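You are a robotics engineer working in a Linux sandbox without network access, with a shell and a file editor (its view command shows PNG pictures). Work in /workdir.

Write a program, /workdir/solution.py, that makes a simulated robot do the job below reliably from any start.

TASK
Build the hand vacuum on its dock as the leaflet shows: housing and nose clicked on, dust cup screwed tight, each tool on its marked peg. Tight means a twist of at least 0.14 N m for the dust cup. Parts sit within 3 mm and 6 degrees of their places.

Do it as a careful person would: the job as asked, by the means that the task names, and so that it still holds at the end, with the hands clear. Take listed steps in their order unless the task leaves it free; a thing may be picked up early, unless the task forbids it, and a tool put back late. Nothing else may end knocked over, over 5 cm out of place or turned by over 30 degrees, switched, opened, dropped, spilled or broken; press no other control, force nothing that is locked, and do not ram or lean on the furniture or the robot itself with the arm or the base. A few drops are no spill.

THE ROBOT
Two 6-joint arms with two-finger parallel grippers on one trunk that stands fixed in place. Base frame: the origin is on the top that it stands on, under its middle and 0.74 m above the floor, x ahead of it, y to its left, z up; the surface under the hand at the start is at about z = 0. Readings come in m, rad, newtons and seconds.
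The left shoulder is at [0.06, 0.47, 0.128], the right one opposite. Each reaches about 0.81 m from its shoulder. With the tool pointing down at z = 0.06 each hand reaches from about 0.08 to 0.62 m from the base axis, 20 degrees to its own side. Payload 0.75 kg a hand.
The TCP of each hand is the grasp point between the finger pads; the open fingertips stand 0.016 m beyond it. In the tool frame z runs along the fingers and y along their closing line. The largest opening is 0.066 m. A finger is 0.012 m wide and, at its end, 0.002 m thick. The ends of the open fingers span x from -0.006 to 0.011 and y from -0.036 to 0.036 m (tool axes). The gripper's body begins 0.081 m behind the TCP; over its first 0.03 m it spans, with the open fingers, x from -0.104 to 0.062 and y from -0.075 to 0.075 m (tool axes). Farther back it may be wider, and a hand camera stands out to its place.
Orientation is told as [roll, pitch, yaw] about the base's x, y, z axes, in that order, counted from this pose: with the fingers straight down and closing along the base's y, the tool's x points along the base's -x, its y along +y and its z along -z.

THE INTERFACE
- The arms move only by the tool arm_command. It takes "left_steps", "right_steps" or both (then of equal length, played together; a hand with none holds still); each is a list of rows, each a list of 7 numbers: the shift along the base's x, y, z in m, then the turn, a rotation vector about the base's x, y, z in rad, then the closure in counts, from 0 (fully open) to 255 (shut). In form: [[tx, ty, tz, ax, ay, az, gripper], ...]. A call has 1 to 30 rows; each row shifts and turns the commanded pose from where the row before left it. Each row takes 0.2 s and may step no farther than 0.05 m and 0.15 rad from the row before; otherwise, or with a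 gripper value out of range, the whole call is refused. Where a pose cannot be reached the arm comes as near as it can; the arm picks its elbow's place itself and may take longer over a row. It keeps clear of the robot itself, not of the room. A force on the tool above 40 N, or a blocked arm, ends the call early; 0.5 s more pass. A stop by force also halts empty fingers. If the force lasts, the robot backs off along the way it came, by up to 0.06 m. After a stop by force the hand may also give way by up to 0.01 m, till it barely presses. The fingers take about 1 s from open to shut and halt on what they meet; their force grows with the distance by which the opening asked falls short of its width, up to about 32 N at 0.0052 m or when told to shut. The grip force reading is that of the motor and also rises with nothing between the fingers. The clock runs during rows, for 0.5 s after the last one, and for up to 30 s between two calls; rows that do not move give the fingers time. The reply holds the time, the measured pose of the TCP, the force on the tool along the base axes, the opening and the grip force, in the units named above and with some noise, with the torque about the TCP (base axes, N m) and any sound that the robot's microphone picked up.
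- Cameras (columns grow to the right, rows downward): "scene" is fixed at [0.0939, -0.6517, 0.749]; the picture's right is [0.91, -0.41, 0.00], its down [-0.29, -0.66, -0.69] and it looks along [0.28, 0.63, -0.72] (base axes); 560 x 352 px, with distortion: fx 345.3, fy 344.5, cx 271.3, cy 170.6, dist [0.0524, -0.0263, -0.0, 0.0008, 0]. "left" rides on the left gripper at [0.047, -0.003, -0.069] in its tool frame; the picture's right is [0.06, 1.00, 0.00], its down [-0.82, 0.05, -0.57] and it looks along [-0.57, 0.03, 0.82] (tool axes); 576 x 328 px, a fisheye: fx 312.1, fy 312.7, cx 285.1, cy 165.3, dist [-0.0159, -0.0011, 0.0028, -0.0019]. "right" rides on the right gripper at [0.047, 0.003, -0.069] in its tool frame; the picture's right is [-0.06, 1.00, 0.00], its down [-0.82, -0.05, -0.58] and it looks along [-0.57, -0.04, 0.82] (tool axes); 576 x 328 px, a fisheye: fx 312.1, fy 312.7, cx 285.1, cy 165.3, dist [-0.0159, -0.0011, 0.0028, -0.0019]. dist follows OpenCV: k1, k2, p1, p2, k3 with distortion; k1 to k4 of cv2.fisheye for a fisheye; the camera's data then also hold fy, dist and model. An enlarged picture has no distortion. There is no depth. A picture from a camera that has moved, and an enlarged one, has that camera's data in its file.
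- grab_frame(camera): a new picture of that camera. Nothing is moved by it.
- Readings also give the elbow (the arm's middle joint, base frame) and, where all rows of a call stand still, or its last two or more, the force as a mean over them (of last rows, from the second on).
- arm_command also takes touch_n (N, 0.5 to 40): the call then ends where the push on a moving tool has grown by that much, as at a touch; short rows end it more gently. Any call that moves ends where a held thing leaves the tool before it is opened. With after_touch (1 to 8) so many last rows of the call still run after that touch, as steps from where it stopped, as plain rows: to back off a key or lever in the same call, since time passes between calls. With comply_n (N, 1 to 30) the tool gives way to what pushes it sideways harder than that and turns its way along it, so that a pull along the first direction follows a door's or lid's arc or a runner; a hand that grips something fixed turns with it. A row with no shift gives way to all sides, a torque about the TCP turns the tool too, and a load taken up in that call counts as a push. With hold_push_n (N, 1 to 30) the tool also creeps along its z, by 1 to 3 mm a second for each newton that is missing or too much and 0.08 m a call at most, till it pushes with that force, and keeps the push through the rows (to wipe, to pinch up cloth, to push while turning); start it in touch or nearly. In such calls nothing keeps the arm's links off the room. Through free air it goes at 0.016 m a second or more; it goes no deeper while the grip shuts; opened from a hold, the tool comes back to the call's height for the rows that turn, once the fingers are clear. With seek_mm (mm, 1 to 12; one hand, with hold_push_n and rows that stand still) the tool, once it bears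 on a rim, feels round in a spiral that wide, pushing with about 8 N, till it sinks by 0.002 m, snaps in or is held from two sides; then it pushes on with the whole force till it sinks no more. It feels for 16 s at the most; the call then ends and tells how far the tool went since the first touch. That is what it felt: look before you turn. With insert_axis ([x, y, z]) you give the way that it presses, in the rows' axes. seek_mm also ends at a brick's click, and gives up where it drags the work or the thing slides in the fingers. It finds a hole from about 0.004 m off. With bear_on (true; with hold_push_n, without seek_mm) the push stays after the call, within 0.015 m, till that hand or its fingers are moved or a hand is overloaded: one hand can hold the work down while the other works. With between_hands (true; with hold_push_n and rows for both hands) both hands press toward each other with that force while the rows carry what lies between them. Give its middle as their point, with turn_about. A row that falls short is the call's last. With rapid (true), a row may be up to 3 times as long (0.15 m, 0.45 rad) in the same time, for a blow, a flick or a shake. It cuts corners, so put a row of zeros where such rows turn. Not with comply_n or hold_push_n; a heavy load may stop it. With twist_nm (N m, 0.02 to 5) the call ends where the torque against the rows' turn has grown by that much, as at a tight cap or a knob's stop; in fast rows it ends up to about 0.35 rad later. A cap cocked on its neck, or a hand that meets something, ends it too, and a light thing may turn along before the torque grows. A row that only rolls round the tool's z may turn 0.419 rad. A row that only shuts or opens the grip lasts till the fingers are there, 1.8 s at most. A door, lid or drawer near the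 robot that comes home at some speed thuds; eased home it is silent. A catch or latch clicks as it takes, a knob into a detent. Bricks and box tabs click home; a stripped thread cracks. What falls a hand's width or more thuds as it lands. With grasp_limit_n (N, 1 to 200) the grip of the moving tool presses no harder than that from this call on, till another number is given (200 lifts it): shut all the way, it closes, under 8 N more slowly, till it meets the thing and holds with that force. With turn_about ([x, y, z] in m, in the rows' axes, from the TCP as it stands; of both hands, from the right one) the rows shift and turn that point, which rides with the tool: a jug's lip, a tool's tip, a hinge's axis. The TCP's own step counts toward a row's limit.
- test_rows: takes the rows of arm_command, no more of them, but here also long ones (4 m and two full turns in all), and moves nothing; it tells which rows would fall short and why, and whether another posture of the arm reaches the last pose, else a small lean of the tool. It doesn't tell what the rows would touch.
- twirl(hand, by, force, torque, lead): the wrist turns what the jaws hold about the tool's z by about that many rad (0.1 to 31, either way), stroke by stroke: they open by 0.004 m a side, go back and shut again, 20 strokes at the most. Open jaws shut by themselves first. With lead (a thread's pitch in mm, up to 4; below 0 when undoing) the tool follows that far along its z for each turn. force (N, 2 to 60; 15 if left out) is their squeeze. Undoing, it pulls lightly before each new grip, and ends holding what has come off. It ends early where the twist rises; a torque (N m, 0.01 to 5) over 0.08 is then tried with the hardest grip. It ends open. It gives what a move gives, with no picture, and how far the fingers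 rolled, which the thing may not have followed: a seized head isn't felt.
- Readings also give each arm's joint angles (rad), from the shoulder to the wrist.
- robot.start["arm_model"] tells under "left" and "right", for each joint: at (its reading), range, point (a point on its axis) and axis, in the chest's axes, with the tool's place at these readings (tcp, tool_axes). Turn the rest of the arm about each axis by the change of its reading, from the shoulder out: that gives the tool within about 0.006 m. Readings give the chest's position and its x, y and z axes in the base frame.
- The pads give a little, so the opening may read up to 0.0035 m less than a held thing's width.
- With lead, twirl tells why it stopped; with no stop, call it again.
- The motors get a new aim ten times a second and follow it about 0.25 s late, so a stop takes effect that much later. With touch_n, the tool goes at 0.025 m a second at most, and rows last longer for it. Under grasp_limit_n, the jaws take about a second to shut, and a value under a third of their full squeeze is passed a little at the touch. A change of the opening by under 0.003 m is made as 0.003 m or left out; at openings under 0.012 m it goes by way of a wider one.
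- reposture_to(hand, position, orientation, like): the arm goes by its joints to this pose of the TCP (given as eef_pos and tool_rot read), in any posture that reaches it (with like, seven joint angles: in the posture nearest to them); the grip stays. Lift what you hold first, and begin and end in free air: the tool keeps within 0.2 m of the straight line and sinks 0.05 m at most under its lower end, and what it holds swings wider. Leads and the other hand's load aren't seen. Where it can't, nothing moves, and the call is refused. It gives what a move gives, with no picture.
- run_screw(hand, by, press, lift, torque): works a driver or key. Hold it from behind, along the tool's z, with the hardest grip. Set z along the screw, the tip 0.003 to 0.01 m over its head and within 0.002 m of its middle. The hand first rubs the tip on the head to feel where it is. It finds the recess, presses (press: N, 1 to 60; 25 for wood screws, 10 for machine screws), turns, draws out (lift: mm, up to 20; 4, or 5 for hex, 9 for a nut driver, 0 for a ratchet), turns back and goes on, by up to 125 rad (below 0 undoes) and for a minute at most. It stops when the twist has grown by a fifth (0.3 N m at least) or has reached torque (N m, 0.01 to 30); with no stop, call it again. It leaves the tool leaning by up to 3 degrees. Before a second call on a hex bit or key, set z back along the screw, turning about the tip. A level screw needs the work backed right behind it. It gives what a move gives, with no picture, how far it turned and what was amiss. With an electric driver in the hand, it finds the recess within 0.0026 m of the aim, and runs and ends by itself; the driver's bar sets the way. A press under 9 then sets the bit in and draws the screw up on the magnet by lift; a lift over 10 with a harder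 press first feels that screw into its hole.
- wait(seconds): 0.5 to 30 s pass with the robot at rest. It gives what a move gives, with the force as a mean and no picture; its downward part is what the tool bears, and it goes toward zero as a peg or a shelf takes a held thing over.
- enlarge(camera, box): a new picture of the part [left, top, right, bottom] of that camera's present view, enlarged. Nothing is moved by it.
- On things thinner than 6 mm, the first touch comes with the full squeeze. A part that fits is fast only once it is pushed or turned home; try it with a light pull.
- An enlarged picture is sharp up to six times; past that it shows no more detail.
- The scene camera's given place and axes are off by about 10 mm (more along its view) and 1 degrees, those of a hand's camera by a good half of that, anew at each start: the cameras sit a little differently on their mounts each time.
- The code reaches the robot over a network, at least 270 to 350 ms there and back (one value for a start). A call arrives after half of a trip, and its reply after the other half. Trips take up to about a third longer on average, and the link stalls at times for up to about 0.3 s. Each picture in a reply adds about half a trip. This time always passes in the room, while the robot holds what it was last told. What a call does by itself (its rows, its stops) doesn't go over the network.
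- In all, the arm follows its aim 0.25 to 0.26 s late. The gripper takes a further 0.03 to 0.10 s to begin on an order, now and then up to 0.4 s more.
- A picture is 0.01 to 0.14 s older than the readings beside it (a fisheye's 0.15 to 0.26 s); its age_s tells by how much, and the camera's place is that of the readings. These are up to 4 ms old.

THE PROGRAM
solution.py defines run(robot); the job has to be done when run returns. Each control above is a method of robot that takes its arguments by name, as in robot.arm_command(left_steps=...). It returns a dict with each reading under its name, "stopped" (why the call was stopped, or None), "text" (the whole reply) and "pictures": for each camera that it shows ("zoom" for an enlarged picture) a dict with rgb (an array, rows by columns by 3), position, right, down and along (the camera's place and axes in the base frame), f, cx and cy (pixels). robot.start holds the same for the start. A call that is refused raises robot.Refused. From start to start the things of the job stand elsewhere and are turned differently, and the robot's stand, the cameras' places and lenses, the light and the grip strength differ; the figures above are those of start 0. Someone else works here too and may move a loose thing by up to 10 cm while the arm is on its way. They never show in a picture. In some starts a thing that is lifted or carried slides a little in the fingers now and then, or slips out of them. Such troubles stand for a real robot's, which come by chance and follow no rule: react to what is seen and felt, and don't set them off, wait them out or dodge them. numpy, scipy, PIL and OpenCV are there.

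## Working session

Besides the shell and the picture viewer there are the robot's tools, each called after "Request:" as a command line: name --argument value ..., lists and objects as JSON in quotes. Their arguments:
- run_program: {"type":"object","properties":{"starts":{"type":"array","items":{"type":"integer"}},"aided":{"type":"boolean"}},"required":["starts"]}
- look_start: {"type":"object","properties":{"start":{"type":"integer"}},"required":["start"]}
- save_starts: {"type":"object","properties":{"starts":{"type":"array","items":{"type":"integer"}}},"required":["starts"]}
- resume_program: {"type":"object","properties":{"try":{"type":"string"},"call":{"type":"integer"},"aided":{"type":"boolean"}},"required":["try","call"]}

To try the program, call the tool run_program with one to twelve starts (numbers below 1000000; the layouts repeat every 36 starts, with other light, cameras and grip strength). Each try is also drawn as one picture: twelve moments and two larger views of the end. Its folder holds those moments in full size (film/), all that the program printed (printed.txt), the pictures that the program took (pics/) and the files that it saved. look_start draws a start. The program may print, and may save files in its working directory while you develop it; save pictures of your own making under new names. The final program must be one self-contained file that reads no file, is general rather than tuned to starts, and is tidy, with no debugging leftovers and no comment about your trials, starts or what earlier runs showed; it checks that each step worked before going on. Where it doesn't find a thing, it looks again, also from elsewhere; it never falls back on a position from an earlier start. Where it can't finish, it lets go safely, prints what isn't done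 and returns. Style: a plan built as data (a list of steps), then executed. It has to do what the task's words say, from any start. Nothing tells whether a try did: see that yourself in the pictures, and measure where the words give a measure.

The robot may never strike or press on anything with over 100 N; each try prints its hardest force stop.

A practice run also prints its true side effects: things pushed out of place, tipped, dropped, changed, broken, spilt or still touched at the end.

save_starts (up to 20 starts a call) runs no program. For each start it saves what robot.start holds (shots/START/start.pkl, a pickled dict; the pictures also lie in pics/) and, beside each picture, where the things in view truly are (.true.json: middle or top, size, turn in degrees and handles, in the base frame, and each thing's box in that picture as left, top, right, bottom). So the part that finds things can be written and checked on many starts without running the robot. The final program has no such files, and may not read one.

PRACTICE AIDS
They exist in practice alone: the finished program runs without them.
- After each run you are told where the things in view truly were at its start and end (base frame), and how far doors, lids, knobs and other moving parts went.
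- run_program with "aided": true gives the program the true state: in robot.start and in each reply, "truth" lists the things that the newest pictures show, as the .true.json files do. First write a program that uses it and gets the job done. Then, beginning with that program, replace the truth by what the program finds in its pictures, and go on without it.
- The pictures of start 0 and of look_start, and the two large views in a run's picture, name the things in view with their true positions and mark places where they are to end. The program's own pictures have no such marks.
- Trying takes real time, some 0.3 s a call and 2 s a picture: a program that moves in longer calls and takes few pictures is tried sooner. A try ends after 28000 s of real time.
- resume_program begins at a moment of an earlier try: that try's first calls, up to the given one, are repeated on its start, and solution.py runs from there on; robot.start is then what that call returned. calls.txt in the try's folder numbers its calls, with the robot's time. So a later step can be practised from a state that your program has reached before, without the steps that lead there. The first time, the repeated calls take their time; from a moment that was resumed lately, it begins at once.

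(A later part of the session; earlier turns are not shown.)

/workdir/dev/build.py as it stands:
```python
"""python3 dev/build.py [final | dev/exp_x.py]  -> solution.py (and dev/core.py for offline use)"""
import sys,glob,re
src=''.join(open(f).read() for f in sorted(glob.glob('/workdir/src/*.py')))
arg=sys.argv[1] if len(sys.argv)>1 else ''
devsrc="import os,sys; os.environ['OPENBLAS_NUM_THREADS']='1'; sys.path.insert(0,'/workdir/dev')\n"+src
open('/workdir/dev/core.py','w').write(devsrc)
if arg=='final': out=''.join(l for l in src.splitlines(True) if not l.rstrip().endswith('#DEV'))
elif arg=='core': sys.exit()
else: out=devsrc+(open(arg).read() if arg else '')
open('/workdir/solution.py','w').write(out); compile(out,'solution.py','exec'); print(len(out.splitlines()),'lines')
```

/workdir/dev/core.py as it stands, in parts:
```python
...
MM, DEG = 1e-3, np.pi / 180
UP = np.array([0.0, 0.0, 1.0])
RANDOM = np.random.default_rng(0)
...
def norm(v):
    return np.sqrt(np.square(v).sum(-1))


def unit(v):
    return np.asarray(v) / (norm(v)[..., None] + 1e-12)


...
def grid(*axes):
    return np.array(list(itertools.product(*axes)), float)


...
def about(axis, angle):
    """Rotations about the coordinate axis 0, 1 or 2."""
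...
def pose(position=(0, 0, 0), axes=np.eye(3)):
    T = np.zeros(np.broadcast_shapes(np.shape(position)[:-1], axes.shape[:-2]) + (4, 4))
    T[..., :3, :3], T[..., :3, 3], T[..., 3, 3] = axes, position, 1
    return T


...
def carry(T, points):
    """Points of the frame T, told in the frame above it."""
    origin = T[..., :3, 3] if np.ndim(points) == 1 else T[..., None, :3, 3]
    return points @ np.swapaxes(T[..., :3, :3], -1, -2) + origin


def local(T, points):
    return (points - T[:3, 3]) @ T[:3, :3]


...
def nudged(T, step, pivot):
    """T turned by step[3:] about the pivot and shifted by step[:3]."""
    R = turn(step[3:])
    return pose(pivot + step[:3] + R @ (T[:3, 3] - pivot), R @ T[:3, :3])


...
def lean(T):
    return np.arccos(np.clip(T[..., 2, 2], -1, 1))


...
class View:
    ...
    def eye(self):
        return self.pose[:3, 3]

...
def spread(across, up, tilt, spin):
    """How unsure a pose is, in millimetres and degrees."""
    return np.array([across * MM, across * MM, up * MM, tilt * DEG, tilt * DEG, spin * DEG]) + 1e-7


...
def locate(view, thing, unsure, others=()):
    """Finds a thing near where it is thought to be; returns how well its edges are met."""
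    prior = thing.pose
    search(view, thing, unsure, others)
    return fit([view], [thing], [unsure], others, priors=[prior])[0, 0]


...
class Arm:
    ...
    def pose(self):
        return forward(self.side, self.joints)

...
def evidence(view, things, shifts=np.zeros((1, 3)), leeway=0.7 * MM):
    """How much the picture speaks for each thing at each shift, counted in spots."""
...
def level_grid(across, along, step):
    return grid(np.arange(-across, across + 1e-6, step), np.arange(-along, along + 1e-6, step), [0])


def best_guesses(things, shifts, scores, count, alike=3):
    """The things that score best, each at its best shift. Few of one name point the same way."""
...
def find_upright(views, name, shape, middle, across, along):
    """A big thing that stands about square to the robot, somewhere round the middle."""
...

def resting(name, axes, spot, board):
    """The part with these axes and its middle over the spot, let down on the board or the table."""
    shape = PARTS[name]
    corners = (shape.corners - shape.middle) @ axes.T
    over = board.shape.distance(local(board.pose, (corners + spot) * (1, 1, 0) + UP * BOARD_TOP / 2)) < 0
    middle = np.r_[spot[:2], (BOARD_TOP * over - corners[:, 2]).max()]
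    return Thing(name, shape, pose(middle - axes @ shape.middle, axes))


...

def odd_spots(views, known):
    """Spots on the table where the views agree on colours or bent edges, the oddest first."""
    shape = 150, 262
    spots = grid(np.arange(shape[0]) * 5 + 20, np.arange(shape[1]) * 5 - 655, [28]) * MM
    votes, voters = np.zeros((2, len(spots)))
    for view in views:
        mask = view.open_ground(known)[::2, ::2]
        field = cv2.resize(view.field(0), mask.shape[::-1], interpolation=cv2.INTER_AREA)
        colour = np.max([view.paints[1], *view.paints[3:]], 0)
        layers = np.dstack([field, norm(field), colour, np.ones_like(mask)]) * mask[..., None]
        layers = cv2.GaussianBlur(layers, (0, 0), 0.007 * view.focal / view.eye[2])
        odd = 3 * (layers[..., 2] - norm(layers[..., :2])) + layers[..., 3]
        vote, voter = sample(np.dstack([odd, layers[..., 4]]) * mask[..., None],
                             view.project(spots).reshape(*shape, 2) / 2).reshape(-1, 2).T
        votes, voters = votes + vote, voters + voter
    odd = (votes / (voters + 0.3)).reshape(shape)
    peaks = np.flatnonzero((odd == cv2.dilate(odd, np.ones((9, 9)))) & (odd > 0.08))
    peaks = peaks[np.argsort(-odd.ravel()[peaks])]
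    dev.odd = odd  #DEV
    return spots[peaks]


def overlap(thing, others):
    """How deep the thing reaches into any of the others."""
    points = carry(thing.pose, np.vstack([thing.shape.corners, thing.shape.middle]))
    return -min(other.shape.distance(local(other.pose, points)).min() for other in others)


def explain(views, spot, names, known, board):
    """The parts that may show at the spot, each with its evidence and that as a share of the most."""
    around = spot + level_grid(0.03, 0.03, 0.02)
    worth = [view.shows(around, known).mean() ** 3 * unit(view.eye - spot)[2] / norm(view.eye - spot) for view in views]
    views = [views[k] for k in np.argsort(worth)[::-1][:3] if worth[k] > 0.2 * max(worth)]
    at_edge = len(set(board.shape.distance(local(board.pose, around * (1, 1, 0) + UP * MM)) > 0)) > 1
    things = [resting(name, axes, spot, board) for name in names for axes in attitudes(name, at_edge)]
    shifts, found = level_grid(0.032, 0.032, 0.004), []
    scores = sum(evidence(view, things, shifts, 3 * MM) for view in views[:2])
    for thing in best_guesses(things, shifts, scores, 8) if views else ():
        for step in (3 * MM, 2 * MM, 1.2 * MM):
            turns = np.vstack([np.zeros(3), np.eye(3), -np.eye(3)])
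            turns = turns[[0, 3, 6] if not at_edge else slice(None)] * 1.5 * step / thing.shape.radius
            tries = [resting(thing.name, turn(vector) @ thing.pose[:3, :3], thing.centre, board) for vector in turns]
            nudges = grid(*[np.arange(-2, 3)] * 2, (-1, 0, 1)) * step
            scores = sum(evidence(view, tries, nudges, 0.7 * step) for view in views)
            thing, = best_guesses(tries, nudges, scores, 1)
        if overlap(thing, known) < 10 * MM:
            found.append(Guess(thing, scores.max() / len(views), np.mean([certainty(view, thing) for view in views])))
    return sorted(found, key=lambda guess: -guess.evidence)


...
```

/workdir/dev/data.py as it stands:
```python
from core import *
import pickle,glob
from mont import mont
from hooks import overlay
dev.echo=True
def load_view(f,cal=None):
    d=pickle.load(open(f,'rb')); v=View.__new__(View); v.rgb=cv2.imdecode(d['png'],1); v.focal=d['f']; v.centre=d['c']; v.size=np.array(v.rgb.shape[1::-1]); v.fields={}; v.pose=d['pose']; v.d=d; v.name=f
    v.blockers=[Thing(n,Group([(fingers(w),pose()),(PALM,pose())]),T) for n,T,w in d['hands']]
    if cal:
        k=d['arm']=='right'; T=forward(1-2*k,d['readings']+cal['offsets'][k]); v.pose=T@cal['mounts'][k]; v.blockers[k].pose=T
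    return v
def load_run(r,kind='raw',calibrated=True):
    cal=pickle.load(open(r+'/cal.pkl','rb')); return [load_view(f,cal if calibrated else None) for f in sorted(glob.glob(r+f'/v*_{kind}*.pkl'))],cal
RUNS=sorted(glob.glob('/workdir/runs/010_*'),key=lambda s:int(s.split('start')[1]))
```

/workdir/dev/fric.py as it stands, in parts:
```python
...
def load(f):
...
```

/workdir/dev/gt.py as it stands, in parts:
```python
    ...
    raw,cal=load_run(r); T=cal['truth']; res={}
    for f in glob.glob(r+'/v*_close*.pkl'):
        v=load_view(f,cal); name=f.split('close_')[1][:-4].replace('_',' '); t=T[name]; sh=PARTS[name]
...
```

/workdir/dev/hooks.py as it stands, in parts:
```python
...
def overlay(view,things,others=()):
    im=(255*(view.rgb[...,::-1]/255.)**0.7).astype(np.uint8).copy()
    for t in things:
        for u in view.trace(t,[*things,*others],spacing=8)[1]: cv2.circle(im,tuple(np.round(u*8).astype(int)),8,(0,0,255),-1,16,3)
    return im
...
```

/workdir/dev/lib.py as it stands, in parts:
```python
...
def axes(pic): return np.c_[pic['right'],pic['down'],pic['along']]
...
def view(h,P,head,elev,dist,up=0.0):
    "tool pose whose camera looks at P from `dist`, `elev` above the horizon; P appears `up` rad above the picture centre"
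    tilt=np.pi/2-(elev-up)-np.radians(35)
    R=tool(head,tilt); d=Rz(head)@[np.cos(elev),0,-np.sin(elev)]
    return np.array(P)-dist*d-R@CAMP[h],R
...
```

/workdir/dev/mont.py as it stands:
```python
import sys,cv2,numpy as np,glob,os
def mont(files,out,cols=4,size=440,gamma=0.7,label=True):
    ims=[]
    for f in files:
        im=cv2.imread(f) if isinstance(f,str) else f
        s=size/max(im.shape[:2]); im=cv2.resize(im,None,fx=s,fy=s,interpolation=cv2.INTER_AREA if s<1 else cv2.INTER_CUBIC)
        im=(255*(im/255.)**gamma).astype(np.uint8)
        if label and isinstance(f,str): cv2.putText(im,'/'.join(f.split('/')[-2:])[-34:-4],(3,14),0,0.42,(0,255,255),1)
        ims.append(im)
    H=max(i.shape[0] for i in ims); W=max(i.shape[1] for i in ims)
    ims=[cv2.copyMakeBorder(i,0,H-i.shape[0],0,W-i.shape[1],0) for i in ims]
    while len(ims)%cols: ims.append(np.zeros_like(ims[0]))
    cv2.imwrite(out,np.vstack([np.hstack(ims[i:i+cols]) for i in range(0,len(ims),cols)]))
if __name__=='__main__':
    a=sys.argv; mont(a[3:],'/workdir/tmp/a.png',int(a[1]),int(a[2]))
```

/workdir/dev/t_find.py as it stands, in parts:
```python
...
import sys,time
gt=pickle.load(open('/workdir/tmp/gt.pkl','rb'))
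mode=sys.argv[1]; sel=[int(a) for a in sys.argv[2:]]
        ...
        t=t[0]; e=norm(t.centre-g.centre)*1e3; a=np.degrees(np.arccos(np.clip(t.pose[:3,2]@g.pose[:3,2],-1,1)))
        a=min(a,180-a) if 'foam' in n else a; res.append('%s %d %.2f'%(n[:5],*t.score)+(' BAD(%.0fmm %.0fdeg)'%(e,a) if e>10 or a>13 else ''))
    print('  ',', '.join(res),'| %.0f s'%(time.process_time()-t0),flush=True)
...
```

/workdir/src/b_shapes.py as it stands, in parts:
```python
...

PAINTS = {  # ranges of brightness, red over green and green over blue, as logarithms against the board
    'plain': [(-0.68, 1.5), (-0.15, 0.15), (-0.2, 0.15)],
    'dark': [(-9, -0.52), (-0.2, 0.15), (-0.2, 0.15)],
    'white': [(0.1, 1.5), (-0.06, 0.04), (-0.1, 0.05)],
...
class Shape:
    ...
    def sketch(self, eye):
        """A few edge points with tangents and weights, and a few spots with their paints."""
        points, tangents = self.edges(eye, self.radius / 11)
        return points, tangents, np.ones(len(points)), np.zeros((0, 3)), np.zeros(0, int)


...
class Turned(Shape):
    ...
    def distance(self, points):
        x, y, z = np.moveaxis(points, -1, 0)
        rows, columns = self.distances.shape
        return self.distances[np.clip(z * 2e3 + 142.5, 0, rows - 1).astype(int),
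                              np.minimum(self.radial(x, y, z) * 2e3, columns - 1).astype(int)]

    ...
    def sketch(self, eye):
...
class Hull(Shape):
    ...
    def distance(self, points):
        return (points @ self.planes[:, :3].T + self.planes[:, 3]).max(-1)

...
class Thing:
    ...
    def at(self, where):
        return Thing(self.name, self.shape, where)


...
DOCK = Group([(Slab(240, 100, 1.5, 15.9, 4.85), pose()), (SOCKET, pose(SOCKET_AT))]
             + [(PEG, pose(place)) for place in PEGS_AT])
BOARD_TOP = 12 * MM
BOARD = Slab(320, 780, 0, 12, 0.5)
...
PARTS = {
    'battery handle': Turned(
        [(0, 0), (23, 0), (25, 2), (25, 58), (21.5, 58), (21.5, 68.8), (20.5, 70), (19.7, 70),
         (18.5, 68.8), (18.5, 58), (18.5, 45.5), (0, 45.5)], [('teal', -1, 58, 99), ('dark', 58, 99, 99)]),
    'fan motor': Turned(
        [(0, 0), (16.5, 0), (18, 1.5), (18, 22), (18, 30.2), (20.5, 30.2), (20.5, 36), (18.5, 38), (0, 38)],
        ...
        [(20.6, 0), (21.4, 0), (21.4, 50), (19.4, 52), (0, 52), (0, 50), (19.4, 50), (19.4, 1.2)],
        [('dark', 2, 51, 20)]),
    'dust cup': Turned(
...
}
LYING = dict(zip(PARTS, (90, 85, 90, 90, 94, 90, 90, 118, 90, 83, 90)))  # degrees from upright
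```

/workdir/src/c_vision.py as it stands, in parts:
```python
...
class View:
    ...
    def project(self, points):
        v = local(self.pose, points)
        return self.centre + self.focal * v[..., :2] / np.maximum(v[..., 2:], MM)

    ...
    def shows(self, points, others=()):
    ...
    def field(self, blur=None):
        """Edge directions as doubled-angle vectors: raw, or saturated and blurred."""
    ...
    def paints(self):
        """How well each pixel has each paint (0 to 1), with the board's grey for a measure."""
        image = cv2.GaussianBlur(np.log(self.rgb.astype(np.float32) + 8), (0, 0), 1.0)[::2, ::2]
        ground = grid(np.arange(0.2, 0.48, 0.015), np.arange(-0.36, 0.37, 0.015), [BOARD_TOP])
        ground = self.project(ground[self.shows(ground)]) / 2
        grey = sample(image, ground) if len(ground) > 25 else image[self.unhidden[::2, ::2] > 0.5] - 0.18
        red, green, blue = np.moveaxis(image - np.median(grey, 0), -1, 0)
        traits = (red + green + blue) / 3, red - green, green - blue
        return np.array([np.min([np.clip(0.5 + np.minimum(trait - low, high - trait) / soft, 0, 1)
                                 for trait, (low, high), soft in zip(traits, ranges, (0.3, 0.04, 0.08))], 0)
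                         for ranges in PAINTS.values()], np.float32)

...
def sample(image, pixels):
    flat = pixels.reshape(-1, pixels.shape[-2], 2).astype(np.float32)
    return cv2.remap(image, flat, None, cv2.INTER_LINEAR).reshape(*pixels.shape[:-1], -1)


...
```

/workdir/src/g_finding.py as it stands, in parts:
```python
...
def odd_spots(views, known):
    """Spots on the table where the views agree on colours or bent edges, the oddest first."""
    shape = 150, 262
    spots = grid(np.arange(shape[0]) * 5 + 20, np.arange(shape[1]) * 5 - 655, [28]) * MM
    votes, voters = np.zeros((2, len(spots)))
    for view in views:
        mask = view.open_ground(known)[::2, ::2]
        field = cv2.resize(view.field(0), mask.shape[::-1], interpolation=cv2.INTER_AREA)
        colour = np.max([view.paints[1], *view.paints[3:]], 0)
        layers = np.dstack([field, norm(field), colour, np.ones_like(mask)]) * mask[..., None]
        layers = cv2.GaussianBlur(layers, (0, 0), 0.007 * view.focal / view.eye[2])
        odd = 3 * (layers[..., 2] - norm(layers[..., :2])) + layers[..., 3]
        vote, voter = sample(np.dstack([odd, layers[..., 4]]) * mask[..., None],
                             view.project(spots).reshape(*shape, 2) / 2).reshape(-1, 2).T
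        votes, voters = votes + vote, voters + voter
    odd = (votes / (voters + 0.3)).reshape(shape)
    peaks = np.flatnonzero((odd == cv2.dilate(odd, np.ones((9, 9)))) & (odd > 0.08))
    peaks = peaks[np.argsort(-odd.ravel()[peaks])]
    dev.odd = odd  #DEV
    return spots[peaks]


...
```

View /workdir/tmp/a.png

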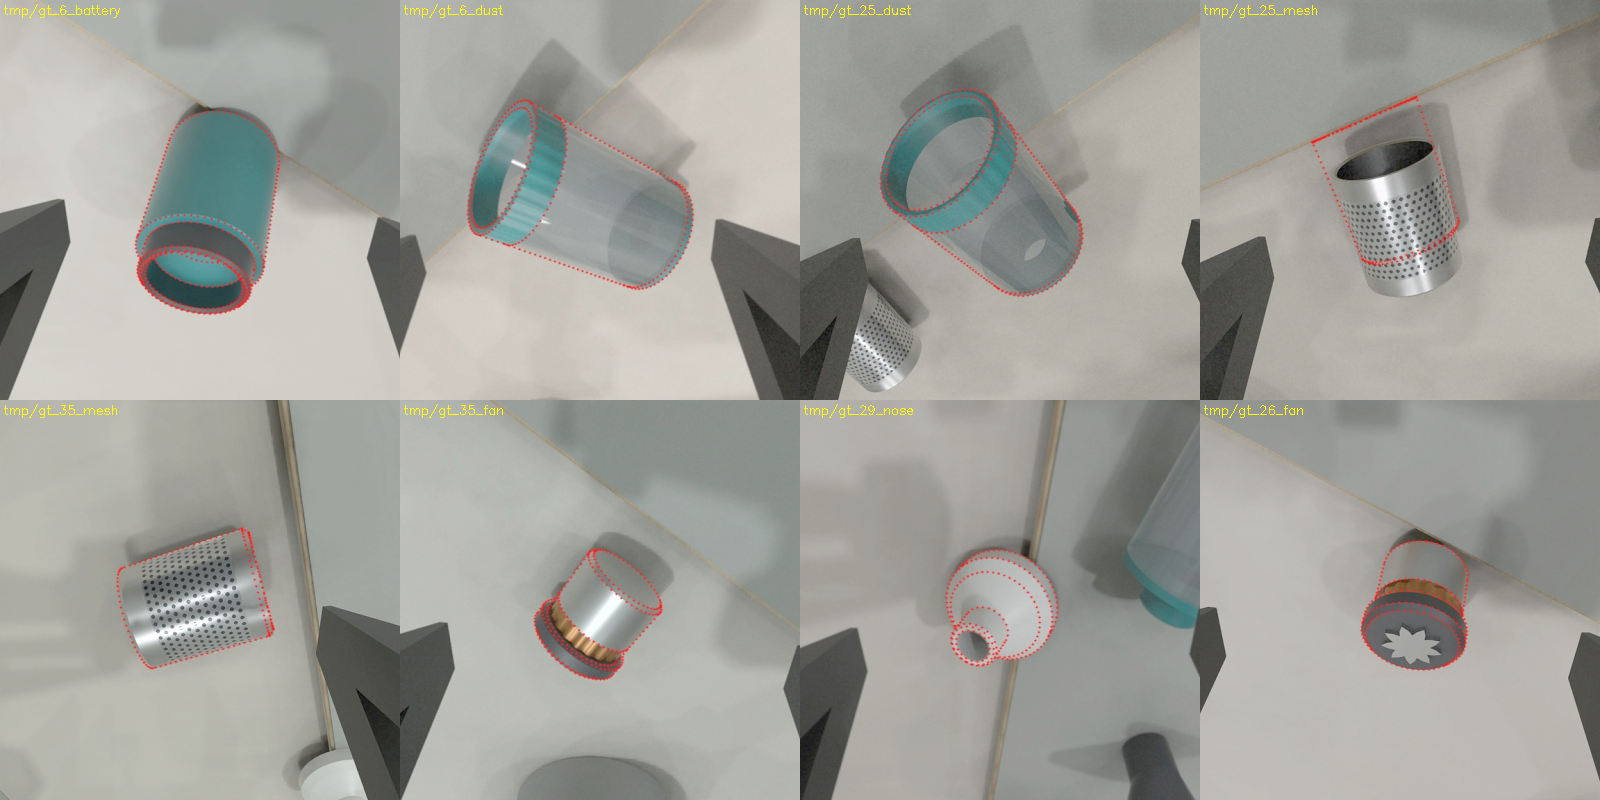

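```bash
cd /workdir && python3 - <<'E'
p='src/b_shapes.py'; s=open(p).read()
s=s.replace("(90, 85, 90, 90, 94, 90, 90, 118, 90, 83, 90)","(90, 87, 90, 90, 93, 90, 90, 116, 94, 87, 100)")
open(p,'w').write(s)
p='src/g_finding.py'; s=open(p).read()
a=s.index('def resting'); b=s.index('def odd_spots')
s=s[:a]+'''def on_board(points, board):
    return board.shape.distance(local(board.pose, points * (1, 1, 0) + UP * BOARD_TOP / 2)) < 0


def resting(name, axes, spot, board):
    """The part with these axes and its middle over the spot, let down on the board or the table."""
    shape = PARTS[name]
    corners = (shape.corners - shape.middle) @ axes.T
    middle = np.r_[spot[:2], (BOARD_TOP * on_board(corners + spot, board) - corners[:, 2]).max()]
    return Thing(name, shape, pose(middle - axes @ shape.middle, axes))


def attitudes(name):
    """Axes of the part as it may stand or lie on level ground."""
    spins = [0] if PARTS[name].round else np.arange(6) * np.pi / 6
    ways = [*grid([0], (0, np.pi), spins), *grid(np.arange(20) * np.pi / 10, [LYING[name] * DEG], [0])]
    return [about(2, heading) @ about(1, tilt) @ about(2, spin) for heading, tilt, spin in ways]


'''+s[b:]
a=s.index('    at_edge = '); b=s.index("        if overlap(thing, known) < 10 * MM:\n            found.append(Guess")
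s=s[:a]+'''    inside = on_board(around, board)
    slope = np.cross(UP, unit((spot - around)[inside].sum(0)).round()) * (0 < inside.mean() < 1)
    things = [resting(name, axes, spot, board) for name in names for axes in attitudes(name)]
    if slope.any():
        things += [thing.at(nudged(thing.pose, np.r_[UP * (6 * MM - thing.shape.corners[:, 2].min() - BOARD_TOP * on_board(thing.centre, board)) * 0, 19 * DEG * unit(slope)], thing.centre)) for thing in things]
    shifts, found = level_grid(0.032, 0.032, 0.004), []
    scores = sum(evidence(view, things, shifts, 3 * MM) for view in views[:2])
    for thing in best_guesses(things, shifts, scores, 8) if views else ():
        turns = np.vstack([np.zeros(3), UP, -UP] + [np.eye(3)[:2], -np.eye(3)[:2]] * bool(slope.any()))
        if not slope.any():
            thing = resting(thing.name, thing.pose[:3, :3], thing.centre, board)
        for step in np.array([4, 2.5, 1.5, 1]) * MM:
            tries = [thing.at(nudged(thing.pose, np.r_[0, 0, 0, vector * 1.4 * step / thing.shape.radius], thing.centre))
                     for vector in turns]
            nudges = grid(*[np.arange(-2, 3)] * 3) * step * (1, 1, 0.8 if slope.any() else 0.3)
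            scores = sum(evidence(view, tries, nudges, 0.7 * step) for view in views)
            thing, = best_guesses(tries, nudges, scores, 1)
'''+s[b:]
s=s.replace("np.r_[UP * (6 * MM - thing.shape.corners[:, 2].min() - BOARD_TOP * on_board(thing.centre, board)) * 0, 19 * DEG * unit(slope)]","np.r_[0, 0, 0, 19 * DEG * unit(slope)]")
open(p,'w').write(s)
E
python3 dev/build.py core; cd dev; python3 t_find.py parts | grep -v '^board\|^leaf\|\] \['
cat > t_close.py <<'E'
from data import *
import sys,time
gt=pickle.load(open('/workdir/tmp/gt.pkl','rb'))
import core; core.log=lambda *a:None
ims=[]
for r in RUNS:
    raw,cal=load_run(r); board,_=find_upright(raw,'board',BOARD,(0.33,0,0),0.06,0.14); res=[]; t0=time.process_time()
    for f in sorted(glob.glob(r+'/v*_close*.pkl'),key=lambda f:f.split('close')[1]):
        v=load_view(f,cal); name=f.split('close_')[1][:-4].replace('_',' '); g=Thing(name,PARTS[name],gt[r][name][0])
        known=[Thing('dock',DOCK,cal['dock'])]+[Thing(n,PARTS[n],p) for n,(p,s) in gt[r].items() if n!=name]
        gs=explain([v],g.centre+np.r_[RANDOM.normal(0,.005,2),0],[name],known,board); t=gs[0].thing
        rival=max([x.evidence for x in gs if x.thing.pose[:3,2]@t.pose[:3,2]<0.5]+[0])
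        sc=locate(v,t,spread(2,2,3,5),known); e=norm(t.centre-g.centre)*1e3; a=np.degrees(np.arccos(np.clip(t.pose[:3,2]@g.pose[:3,2],-1,1)))
        bad=e>2.5 or (a>4 and 'foam' not in name)
        res.append('%s %.2f/%.2f/%.1f'%(name[:5],gs[0].share,sc,rival/gs[0].evidence)+(' BAD(%.0fmm %.0fdeg)'%(e,a) if bad else ''))
        if bad: ims.append(overlay(v,[t]))
    print(r[-7:],' '.join(res),'%.0f s'%(time.process_time()-t0),flush=True)
if ims: mont(ims[:18],'/workdir/tmp/a.png',6,266,gamma=1)
E
python3 t_close.py
```

```text
   batte 53 0.69, fan m 20 0.58, motor 42 0.56, foam  34 0.93, pleat 20 0.74, mesh  17 0.66, dust  45 0.66, nose  29 0.55, slot  27 0.76, dusti 33 0.68, wide  35 0.83 | 15 s
   batte 34 0.39 BAD(14mm 92deg), fan m 25 0.74, motor 46 0.62, foam  35 0.96, pleat 20 0.77, mesh  16 0.57, dust  40 0.60, nose  28 0.54, slot  32 0.78, dusti 27 0.61, wide  37 0.86 | 15 s
   batte 57 0.65, fan m 21 0.55, motor 40 0.53, foam  35 0.95, pleat 21 0.83, mesh  19 0.63, dust  46 0.66, nose  30 0.57, slot  26 0.79, dusti 33 0.69, wide  41 0.84 | 15 s
   batte 56 0.65, fan m 21 0.71, motor 47 0.59, foam  34 0.94, pleat 21 0.79, mesh  18 0.61, dust  49 0.70, nose  34 0.66, slot  28 0.76, dusti 34 0.74, wide  32 0.78 | 16 s
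   batte 53 0.70, fan m 17 0.55, motor 54 0.69, foam  34 0.93, pleat 19 0.72, mesh  17 0.57, dust  49 0.74, nose  29 0.58, slot  33 0.81, dusti 32 0.73, wide  32 0.77 | 13 s
   batte 57 0.70, fan m 18 0.56, motor 57 0.69, foam  34 0.92, pleat 19 0.71, mesh  15 0.51, dust  42 0.64, nose  26 0.51, slot  32 0.77, dusti 26 0.64, wide  37 0.81 | 12 s
   batte 55 0.66, fan m 10 0.26, motor 44 0.61, foam  33 0.92, pleat 20 0.74, mesh  16 0.52, dust  39 0.61, nose  32 0.60, slot  29 0.82, dusti 25 0.60, wide  35 0.79 | 14 s
   batte 57 0.70, fan m 20 0.66, motor 53 0.64, foam  34 0.92, pleat 16 0.58, mesh  16 0.58 BAD(13mm 14deg), dust  40 0.64, nose  24 0.46, slot  34 0.82, dusti 31 0.69, wide  30 0.76 | 17 s
   batte 62 0.77, fan m 26 0.74, motor 53 0.70, foam  34 0.93, pleat 22 0.75, mesh  17 0.62, dust  41 0.59, nose  30 0.55, slot  33 0.81, dusti 29 0.70, wide  36 0.82 | 13 s
   batte 52 0.62, fan m 18 0.54, motor 50 0.62, foam  34 0.92, pleat 18 0.75, mesh  12 0.49 BAD(2mm 179deg), dust  39 0.60, nose  24 0.47, slot  30 0.76, dusti 25 0.61, wide  34 0.71 | 14 s
   batte 62 0.75, fan m 19 0.55, motor 47 0.62, foam  34 0.94, pleat 20 0.58, mesh  16 0.56, dust  43 0.69, nose  20 0.38, slot  26 0.75, dusti 31 0.70, wide  34 0.81 | 15 s
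   batte 47 0.57, fan m 12 0.34, motor 56 0.67, foam  26 0.71, pleat 20 0.75, mesh  17 0.50 BAD(6mm 179deg), dust  33 0.48, nose  30 0.58, slot  31 0.70 BAD(11mm 3deg), dusti 35 0.72 BAD(11mm 1deg), wide  25 0.58 | 15 s
_start3 batte 0.78/0.50/0.8 dust  0.76/0.42/0.5 dusti 0.75/0.40/0.1 fan m 0.52/0.50/0.2 foam  0.96/0.60/1.0 mesh  0.72/0.37/0.8 motor 0.70/0.43/0.7 nose  0.52/0.49/0.4 pleat 0.85/0.47/0.8 slot  0.72/0.11/1.0 BAD(42mm 98deg) wide  0.88/0.39/0.3 4 s
_start6 batte 0.81/0.53/0.7 dust  0.86/0.43/0.6 dusti 0.56/0.29/0.5 fan m 0.73/0.51/0.5 foam  0.98/0.55/1.0 mesh  0.55/0.44/0.7 motor 0.77/0.45/0.8 nose  0.43/0.51/0.4 pleat 0.89/0.51/0.4 slot  0.71/0.19/1.0 BAD(40mm 90deg) wide  0.92/0.43/0.8 3 s
_start7 batte 0.80/0.50/0.8 dust  0.87/0.56/0.7 dusti 0.76/0.41/0.1 fan m 0.73/0.41/0.2 foam  0.97/0.62/1.0 mesh  0.73/0.52/0.7 motor 0.77/0.42/0.7 nose  0.51/0.51/0.5 pleat 0.95/0.47/0.8 slot  0.83/0.46/0.9 wide  0.94/0.49/0.5 4 s
start10 batte 0.82/0.51/0.8 dust  0.90/0.55/0.7 dusti 0.59/0.29/0.5 fan m 0.67/0.51/0.4 foam  0.99/0.59/1.0 mesh  0.70/0.45/0.8 motor 0.68/0.41/0.9 nose  0.72/0.53/0.6 pleat 0.89/0.50/0.5 BAD(3mm 2deg) slot  0.92/0.60/0.9 wide  0.93/0.39/0.7 4 s
start14 batte 0.73/0.52/0.5 dust  0.83/0.51/0.5 dusti 0.54/0.27/0.4 fan m 0.89/0.32/0.5 BAD(5mm 10deg) foam  0.97/0.58/1.0 mesh  0.68/0.47/0.7 motor 0.55/0.41/0.7 nose  0.63/0.50/0.8 pleat 0.84/0.44/0.4 slot  0.91/0.62/0.8 wide  0.91/0.35/0.7 5 s
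start17 batte 0.79/0.47/0.7 dust  0.79/0.48/0.4 dusti 0.59/0.30/0.4 fan m 0.69/0.43/0.6 foam  0.96/0.61/1.0 mesh  0.60/0.46/0.7 motor 0.70/0.41/0.7 nose  0.53/0.40/0.8 pleat 0.91/0.36/0.5 slot  0.76/0.19/1.0 BAD(52mm 93deg) wide  0.90/0.39/0.8 5 s
start21 batte 0.78/0.45/0.7 dust  0.87/0.49/0.4 dusti 0.55/0.28/0.5 fan m 0.70/0.37/0.3 foam  0.94/0.60/1.0 mesh  0.57/0.42/0.7 motor 0.65/0.42/0.7 nose  0.71/0.50/0.5 pleat 0.92/0.48/0.3 slot  0.81/0.48/0.8 wide  0.90/0.42/0.4 4 s
start25 batte 0.77/0.47/0.7 dust  0.85/0.39/0.5 dusti 0.81/0.45/0.4 fan m 0.65/0.50/0.2 foam  0.92/0.56/1.0 mesh  0.84/0.33/0.4 BAD(15mm 12deg) motor 0.78/0.39/0.7 nose  0.40/0.48/0.5 pleat 0.80/0.45/0.4 slot  0.83/0.45/0.8 wide  0.91/0.42/0.6 4 s
start26 batte 0.80/0.49/0.7 dust  0.90/0.42/0.6 dusti 0.57/0.28/0.2 fan m 0.86/0.52/0.2 foam  0.94/0.58/1.0 mesh  0.70/0.48/0.9 motor 0.77/0.35/0.8 BAD(3mm 2deg) nose  0.52/0.52/0.6 pleat 0.92/0.63/0.7 slot  0.92/0.59/1.0 wide  0.95/0.37/0.7 5 s
start28 batte 0.75/0.49/0.8 dust  0.83/0.53/0.5 dusti 0.62/0.30/0.4 fan m 0.68/0.51/0.5 foam  0.94/0.49/1.0 mesh  0.89/0.49/0.5 motor 0.78/0.42/0.7 nose  0.58/0.47/0.7 pleat 0.90/0.48/0.4 slot  0.92/0.63/0.9 wide  0.88/0.57/0.7 3 s
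start29 batte 0.77/0.53/0.7 dust  0.84/0.48/0.4 dusti 0.58/0.29/0.6 fan m 0.68/0.54/0.6 foam  0.93/0.58/1.0 mesh  0.72/0.50/0.8 motor 0.84/0.40/0.8 nose  0.62/0.49/0.9 pleat 0.93/0.56/0.4 slot  0.79/0.45/0.9 BAD(3mm 1deg) wide  0.92/0.42/0.4 3 s
start35 batte 0.84/0.48/0.7 dust  0.82/0.54/0.6 dusti 0.81/0.39/0.4 fan m 0.72/0.41/0.2 foam  0.94/0.60/1.0 mesh  0.55/0.29/0.9 BAD(20mm 1deg) motor 0.73/0.41/0.7 nose  0.78/0.55/0.6 pleat 0.87/0.36/0.4 slot  0.89/0.48/0.9 BAD(5mm 1deg) wide  0.93/0.42/0.7 3 s
```

View /workdir/tmp/a.png

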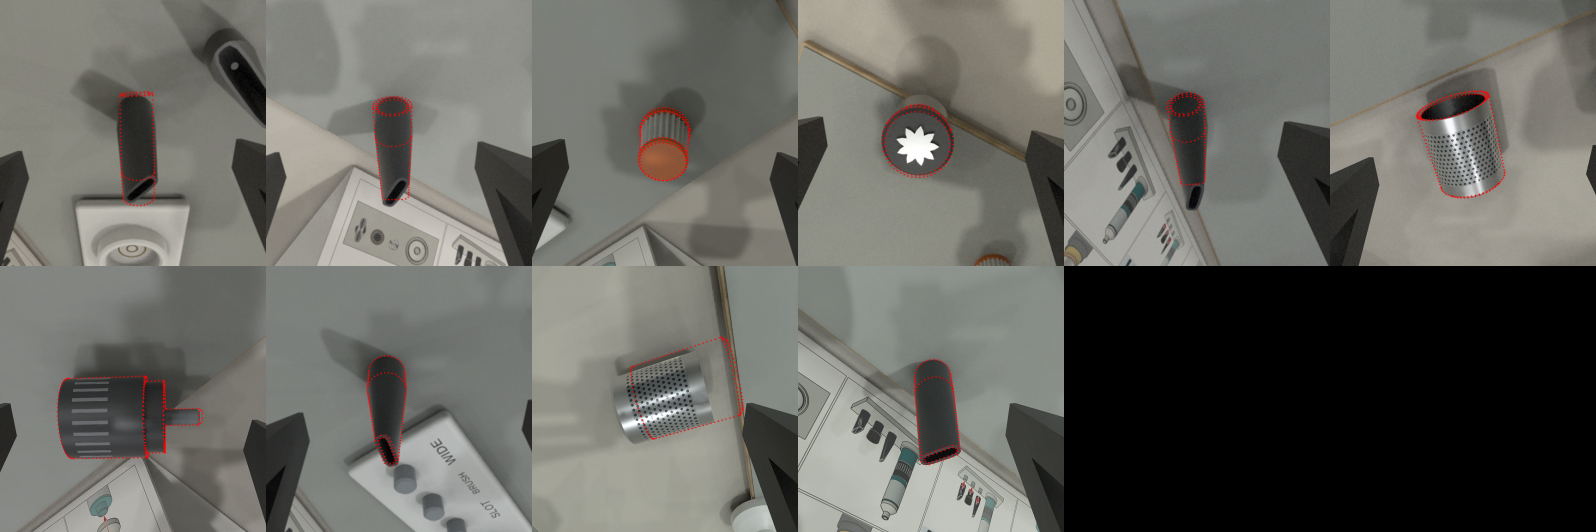

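```bash
cd /workdir/dev; python3 t_find.py parts 6 | grep "spot.*batt" | head -3; cat > rough.py <<'E'
from data import *
gt=pickle.load(open('/workdir/tmp/gt.pkl','rb'))
for r in RUNS:
    raw,cal=load_run(r); t=Thing('m',PARTS['mesh shroud'],gt[r]['mesh shroud'][0]); o=[]
    for v in raw+[load_view(glob.glob(r+'/v*close_mesh*.pkl')[0],cal)]:
        _,_,_,sp,pa=t.shape.sketch(local(t.pose,v.eye)); sp=sp[(sp[:,2]>.011)&(sp[:,2]<.041)&(norm(sp[:,:2])>.02)]; sp=carry(t.pose,sp); ok=v.shows(sp)
        if ok.sum()<8: continue
        R=cv2.GaussianBlur(norm(v.field(0)),(0,0),3)[...,None]
        G=t.centre*(1,1,0)+level_grid(.08,.08,.01); G=G[v.shows(G,[t])]
        o.append('%.2f/%.2f'%(np.median(sample(R,v.project(sp[ok]))),np.percentile(sample(R,v.project(G)),70)))
    print(r[-7:],int(lean(t.pose)/DEG),*o)
E
python3 rough.py
```

```text
  spot [0.145 0.26 ] [('battery', 34, 0.39, 90), ('battery', 33, 0.39, 90), ('battery', 31, 0.42, 180), ('battery', 30, 0.39, 90), ('battery', 30, 0.39, 90), ('battery', 30, 0.35, 90), ('battery', 28, 0.34, 0), ('battery', 15, 0.18, 90)]
  spot [0.145 0.26 ] [('battery', 34, 0.39, 90), ('battery', 33, 0.39, 90), ('battery', 31, 0.42, 180), ('battery', 30, 0.39, 90), ('battery', 30, 0.39, 90), ('battery', 30, 0.35, 90), ('battery', 28, 0.34, 0), ('battery', 15, 0.18, 90)]
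  spot [0.17 0.41] [('battery', -5, -0.1, 10), ('battery', -12, -0.21, 164)]
_start3 89 0.76/0.29 0.80/0.27 0.71/0.16 0.92/0.12
_start6 0 0.58/0.72 0.59/0.66 0.50/0.40 0.41/0.50 0.79/0.21
_start7 0 0.49/0.39 0.67/0.22 0.91/0.14
start10 0 0.39/0.37 0.28/0.24 0.41/0.19 0.92/0.16
start14 0 0.30/0.46 0.45/0.57 0.51/0.64 0.59/0.65 0.52/0.33 0.87/0.30
start17 0 0.41/0.61 0.30/0.41 0.67/0.65 0.54/0.70 0.54/0.54 0.47/0.48 0.83/0.27
start21 0 0.38/0.65 0.44/0.60 0.49/0.48 0.44/0.44 0.88/0.23
start25 78 0.74/0.26 0.82/0.10 0.72/0.14 0.72/0.15
start26 0 0.46/0.58 0.36/0.50 0.49/0.53 0.89/0.18
start28 89 0.88/0.45 0.82/0.23 0.87/0.18 0.98/0.12
start29 0 0.48/0.31 0.53/0.18 0.77/0.14 0.84/0.13
start35 90 0.75/0.73 0.93/0.29 0.93/0.28 0.96/0.23
```

```bash
cd /workdir && python3 - <<'E'
p='src/b_shapes.py'; s=open(p).read()
s=s.replace('''PAINTS = {  # ranges of brightness, red over green and green over blue, as logarithms against the board
    'plain': [(-0.68, 1.5), (-0.15, 0.15), (-0.2, 0.15)],
''','''PAINTS = {  # ranges of brightness, red over green, green over blue (logarithms, 0 is the board), roughness
    'plain': [(-0.68, 1.5), (-0.15, 0.15), (-0.2, 0.15)],
    'mesh': [(-0.9, 1.5), (-0.05, 0.05), (-0.12, 0.06), (0.4, 9)],
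''').replace("[('dark', 2, 51, 20)]","[('mesh', 10, 42, 99), ('dark', 2, 51, 20)]")
open(p,'w').write(s)
p='src/c_vision.py'; s=open(p).read()
s=s.replace("traits = (red + green + blue) / 3, red - green, green - blue","rough = cv2.GaussianBlur(norm(self.field(0)[::2, ::2]), (0, 0), 1.5)\n        traits = (red + green + blue) / 3, red - green, green - blue, rough").replace("(0.3, 0.04, 0.08))], 0)","(0.3, 0.04, 0.08, 0.6))], 0)")
open(p,'w').write(s)
p='src/g_finding.py'; s=open(p).read()
s=s.replace("np.max([view.paints[1], *view.paints[3:]], 0)","np.max([view.paints[2], *view.paints[4:]], 0)")
s=s.replace('''    inside = on_board(around, board)
    slope = np.cross(UP, unit((spot - around)[inside].sum(0)).round()) * (0 < inside.mean() < 1)''','''    ways = level_grid(0.048, 0.048, 0.048)
    slope = np.cross(ways[on_board(spot + ways, board)].sum(0), UP).round(2)''')
s=s.replace("shifts, found = level_grid(0.032, 0.032, 0.004), []","shifts, found = level_grid(0.036, 0.036, 0.004), []")
open(p,'w').write(s)
E
python3 dev/build.py core; cd dev; python3 t_find.py parts | grep -v '^board\|^leaf\|\] \[' | sed 's/foam  [0-9 .]*,//'; python3 t_close.py | sed 's/.*\(mesh [^m]*\(mm[^m]*\)\?\)motor.*/\1/'
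```

```text
   batte 53 0.69, fan m 20 0.58, motor 42 0.56,  pleat 20 0.74, mesh  25 0.64, dust  45 0.66, nose  29 0.55, slot  27 0.76, dusti 33 0.68, wide  35 0.83 | 34 s
   batte 59 0.69, fan m 25 0.74, motor 46 0.62,  pleat 20 0.77, mesh  17 0.54, dust  40 0.60, nose  28 0.54, slot  32 0.78, dusti 27 0.62, wide  37 0.86 | 27 s
   batte 57 0.65, fan m 21 0.52, motor 40 0.53,  pleat 21 0.83, mesh  20 0.56, dust  46 0.66, nose  30 0.57, slot  26 0.79, dusti 33 0.69, wide  41 0.84 | 31 s
   batte 56 0.65, fan m 21 0.71, motor 47 0.59,  pleat 22 0.82, mesh  19 0.58, dust  49 0.70, nose  34 0.66, slot  28 0.76, dusti 34 0.74, wide  32 0.78 | 22 s
   batte 53 0.70, fan m 17 0.55, motor 54 0.68,  pleat 19 0.72, mesh  18 0.50, dust  49 0.74, nose  29 0.58, slot  33 0.81, dusti 32 0.73, wide  32 0.77 | 16 s
   batte 57 0.70, fan m 18 0.56, motor 57 0.69,  pleat 19 0.71, mesh  17 0.50, dust  42 0.64, nose  26 0.51, slot  32 0.77, dusti 26 0.64, wide  37 0.81 | 16 s
   batte 55 0.66, fan m 10 0.26, motor 44 0.61,  pleat 20 0.76, mesh  16 0.45, dust  39 0.61, nose  32 0.60, slot  29 0.82, dusti 25 0.60, wide  35 0.79 | 20 s
   batte 57 0.70, fan m 20 0.66, motor 53 0.64,  pleat 16 0.58, mesh  25 0.62 BAD(13mm 14deg), dust  40 0.64, nose  24 0.46, slot  34 0.82, dusti 31 0.69, wide  30 0.76 | 17 s
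   batte 62 0.77, fan m 26 0.74, motor 53 0.70,  pleat 22 0.75, mesh  19 0.60, dust  41 0.59, nose  30 0.55, slot  33 0.81, dusti 29 0.70, wide  36 0.82 | 18 s
   batte 52 0.62, fan m 20 0.57, motor 60 0.70,  pleat 19 0.78, mesh  20 0.50, dust  39 0.60, nose  24 0.47, slot  30 0.76, dusti 25 0.61, wide  34 0.71 | 19 s
   batte 62 0.75, fan m 19 0.55, motor 47 0.62,  pleat 20 0.59, mesh  18 0.55, dust  44 0.69, nose  20 0.38, slot  26 0.75, dusti 31 0.70, wide  34 0.81 | 24 s
   batte 47 0.57, fan m 13 0.34, motor 56 0.67,  pleat 20 0.75, mesh  23 0.53 BAD(6mm 179deg), dust  33 0.48, nose  30 0.58, slot  31 0.70 BAD(11mm 3deg), dusti 35 0.73 BAD(12mm 1deg), wide  25 0.58 | 20 s
mesh  0.73/0.38/0.8 
mesh  0.66/0.45/0.5 
mesh  0.77/0.52/0.5 
mesh  0.74/0.45/0.5 
mesh  0.74/0.47/0.5 
mesh  0.69/0.46/0.4 
mesh  0.62/0.42/0.6 
mesh  0.85/0.33/0.7 BAD(15mm 12deg) 
mesh  0.75/0.48/0.5 
mesh  0.71/0.49/0.4 
mesh  0.71/0.33/0.5 BAD(5mm 4deg) 
mesh  0.45/0.30/0.9 BAD(19mm 1deg) 
```

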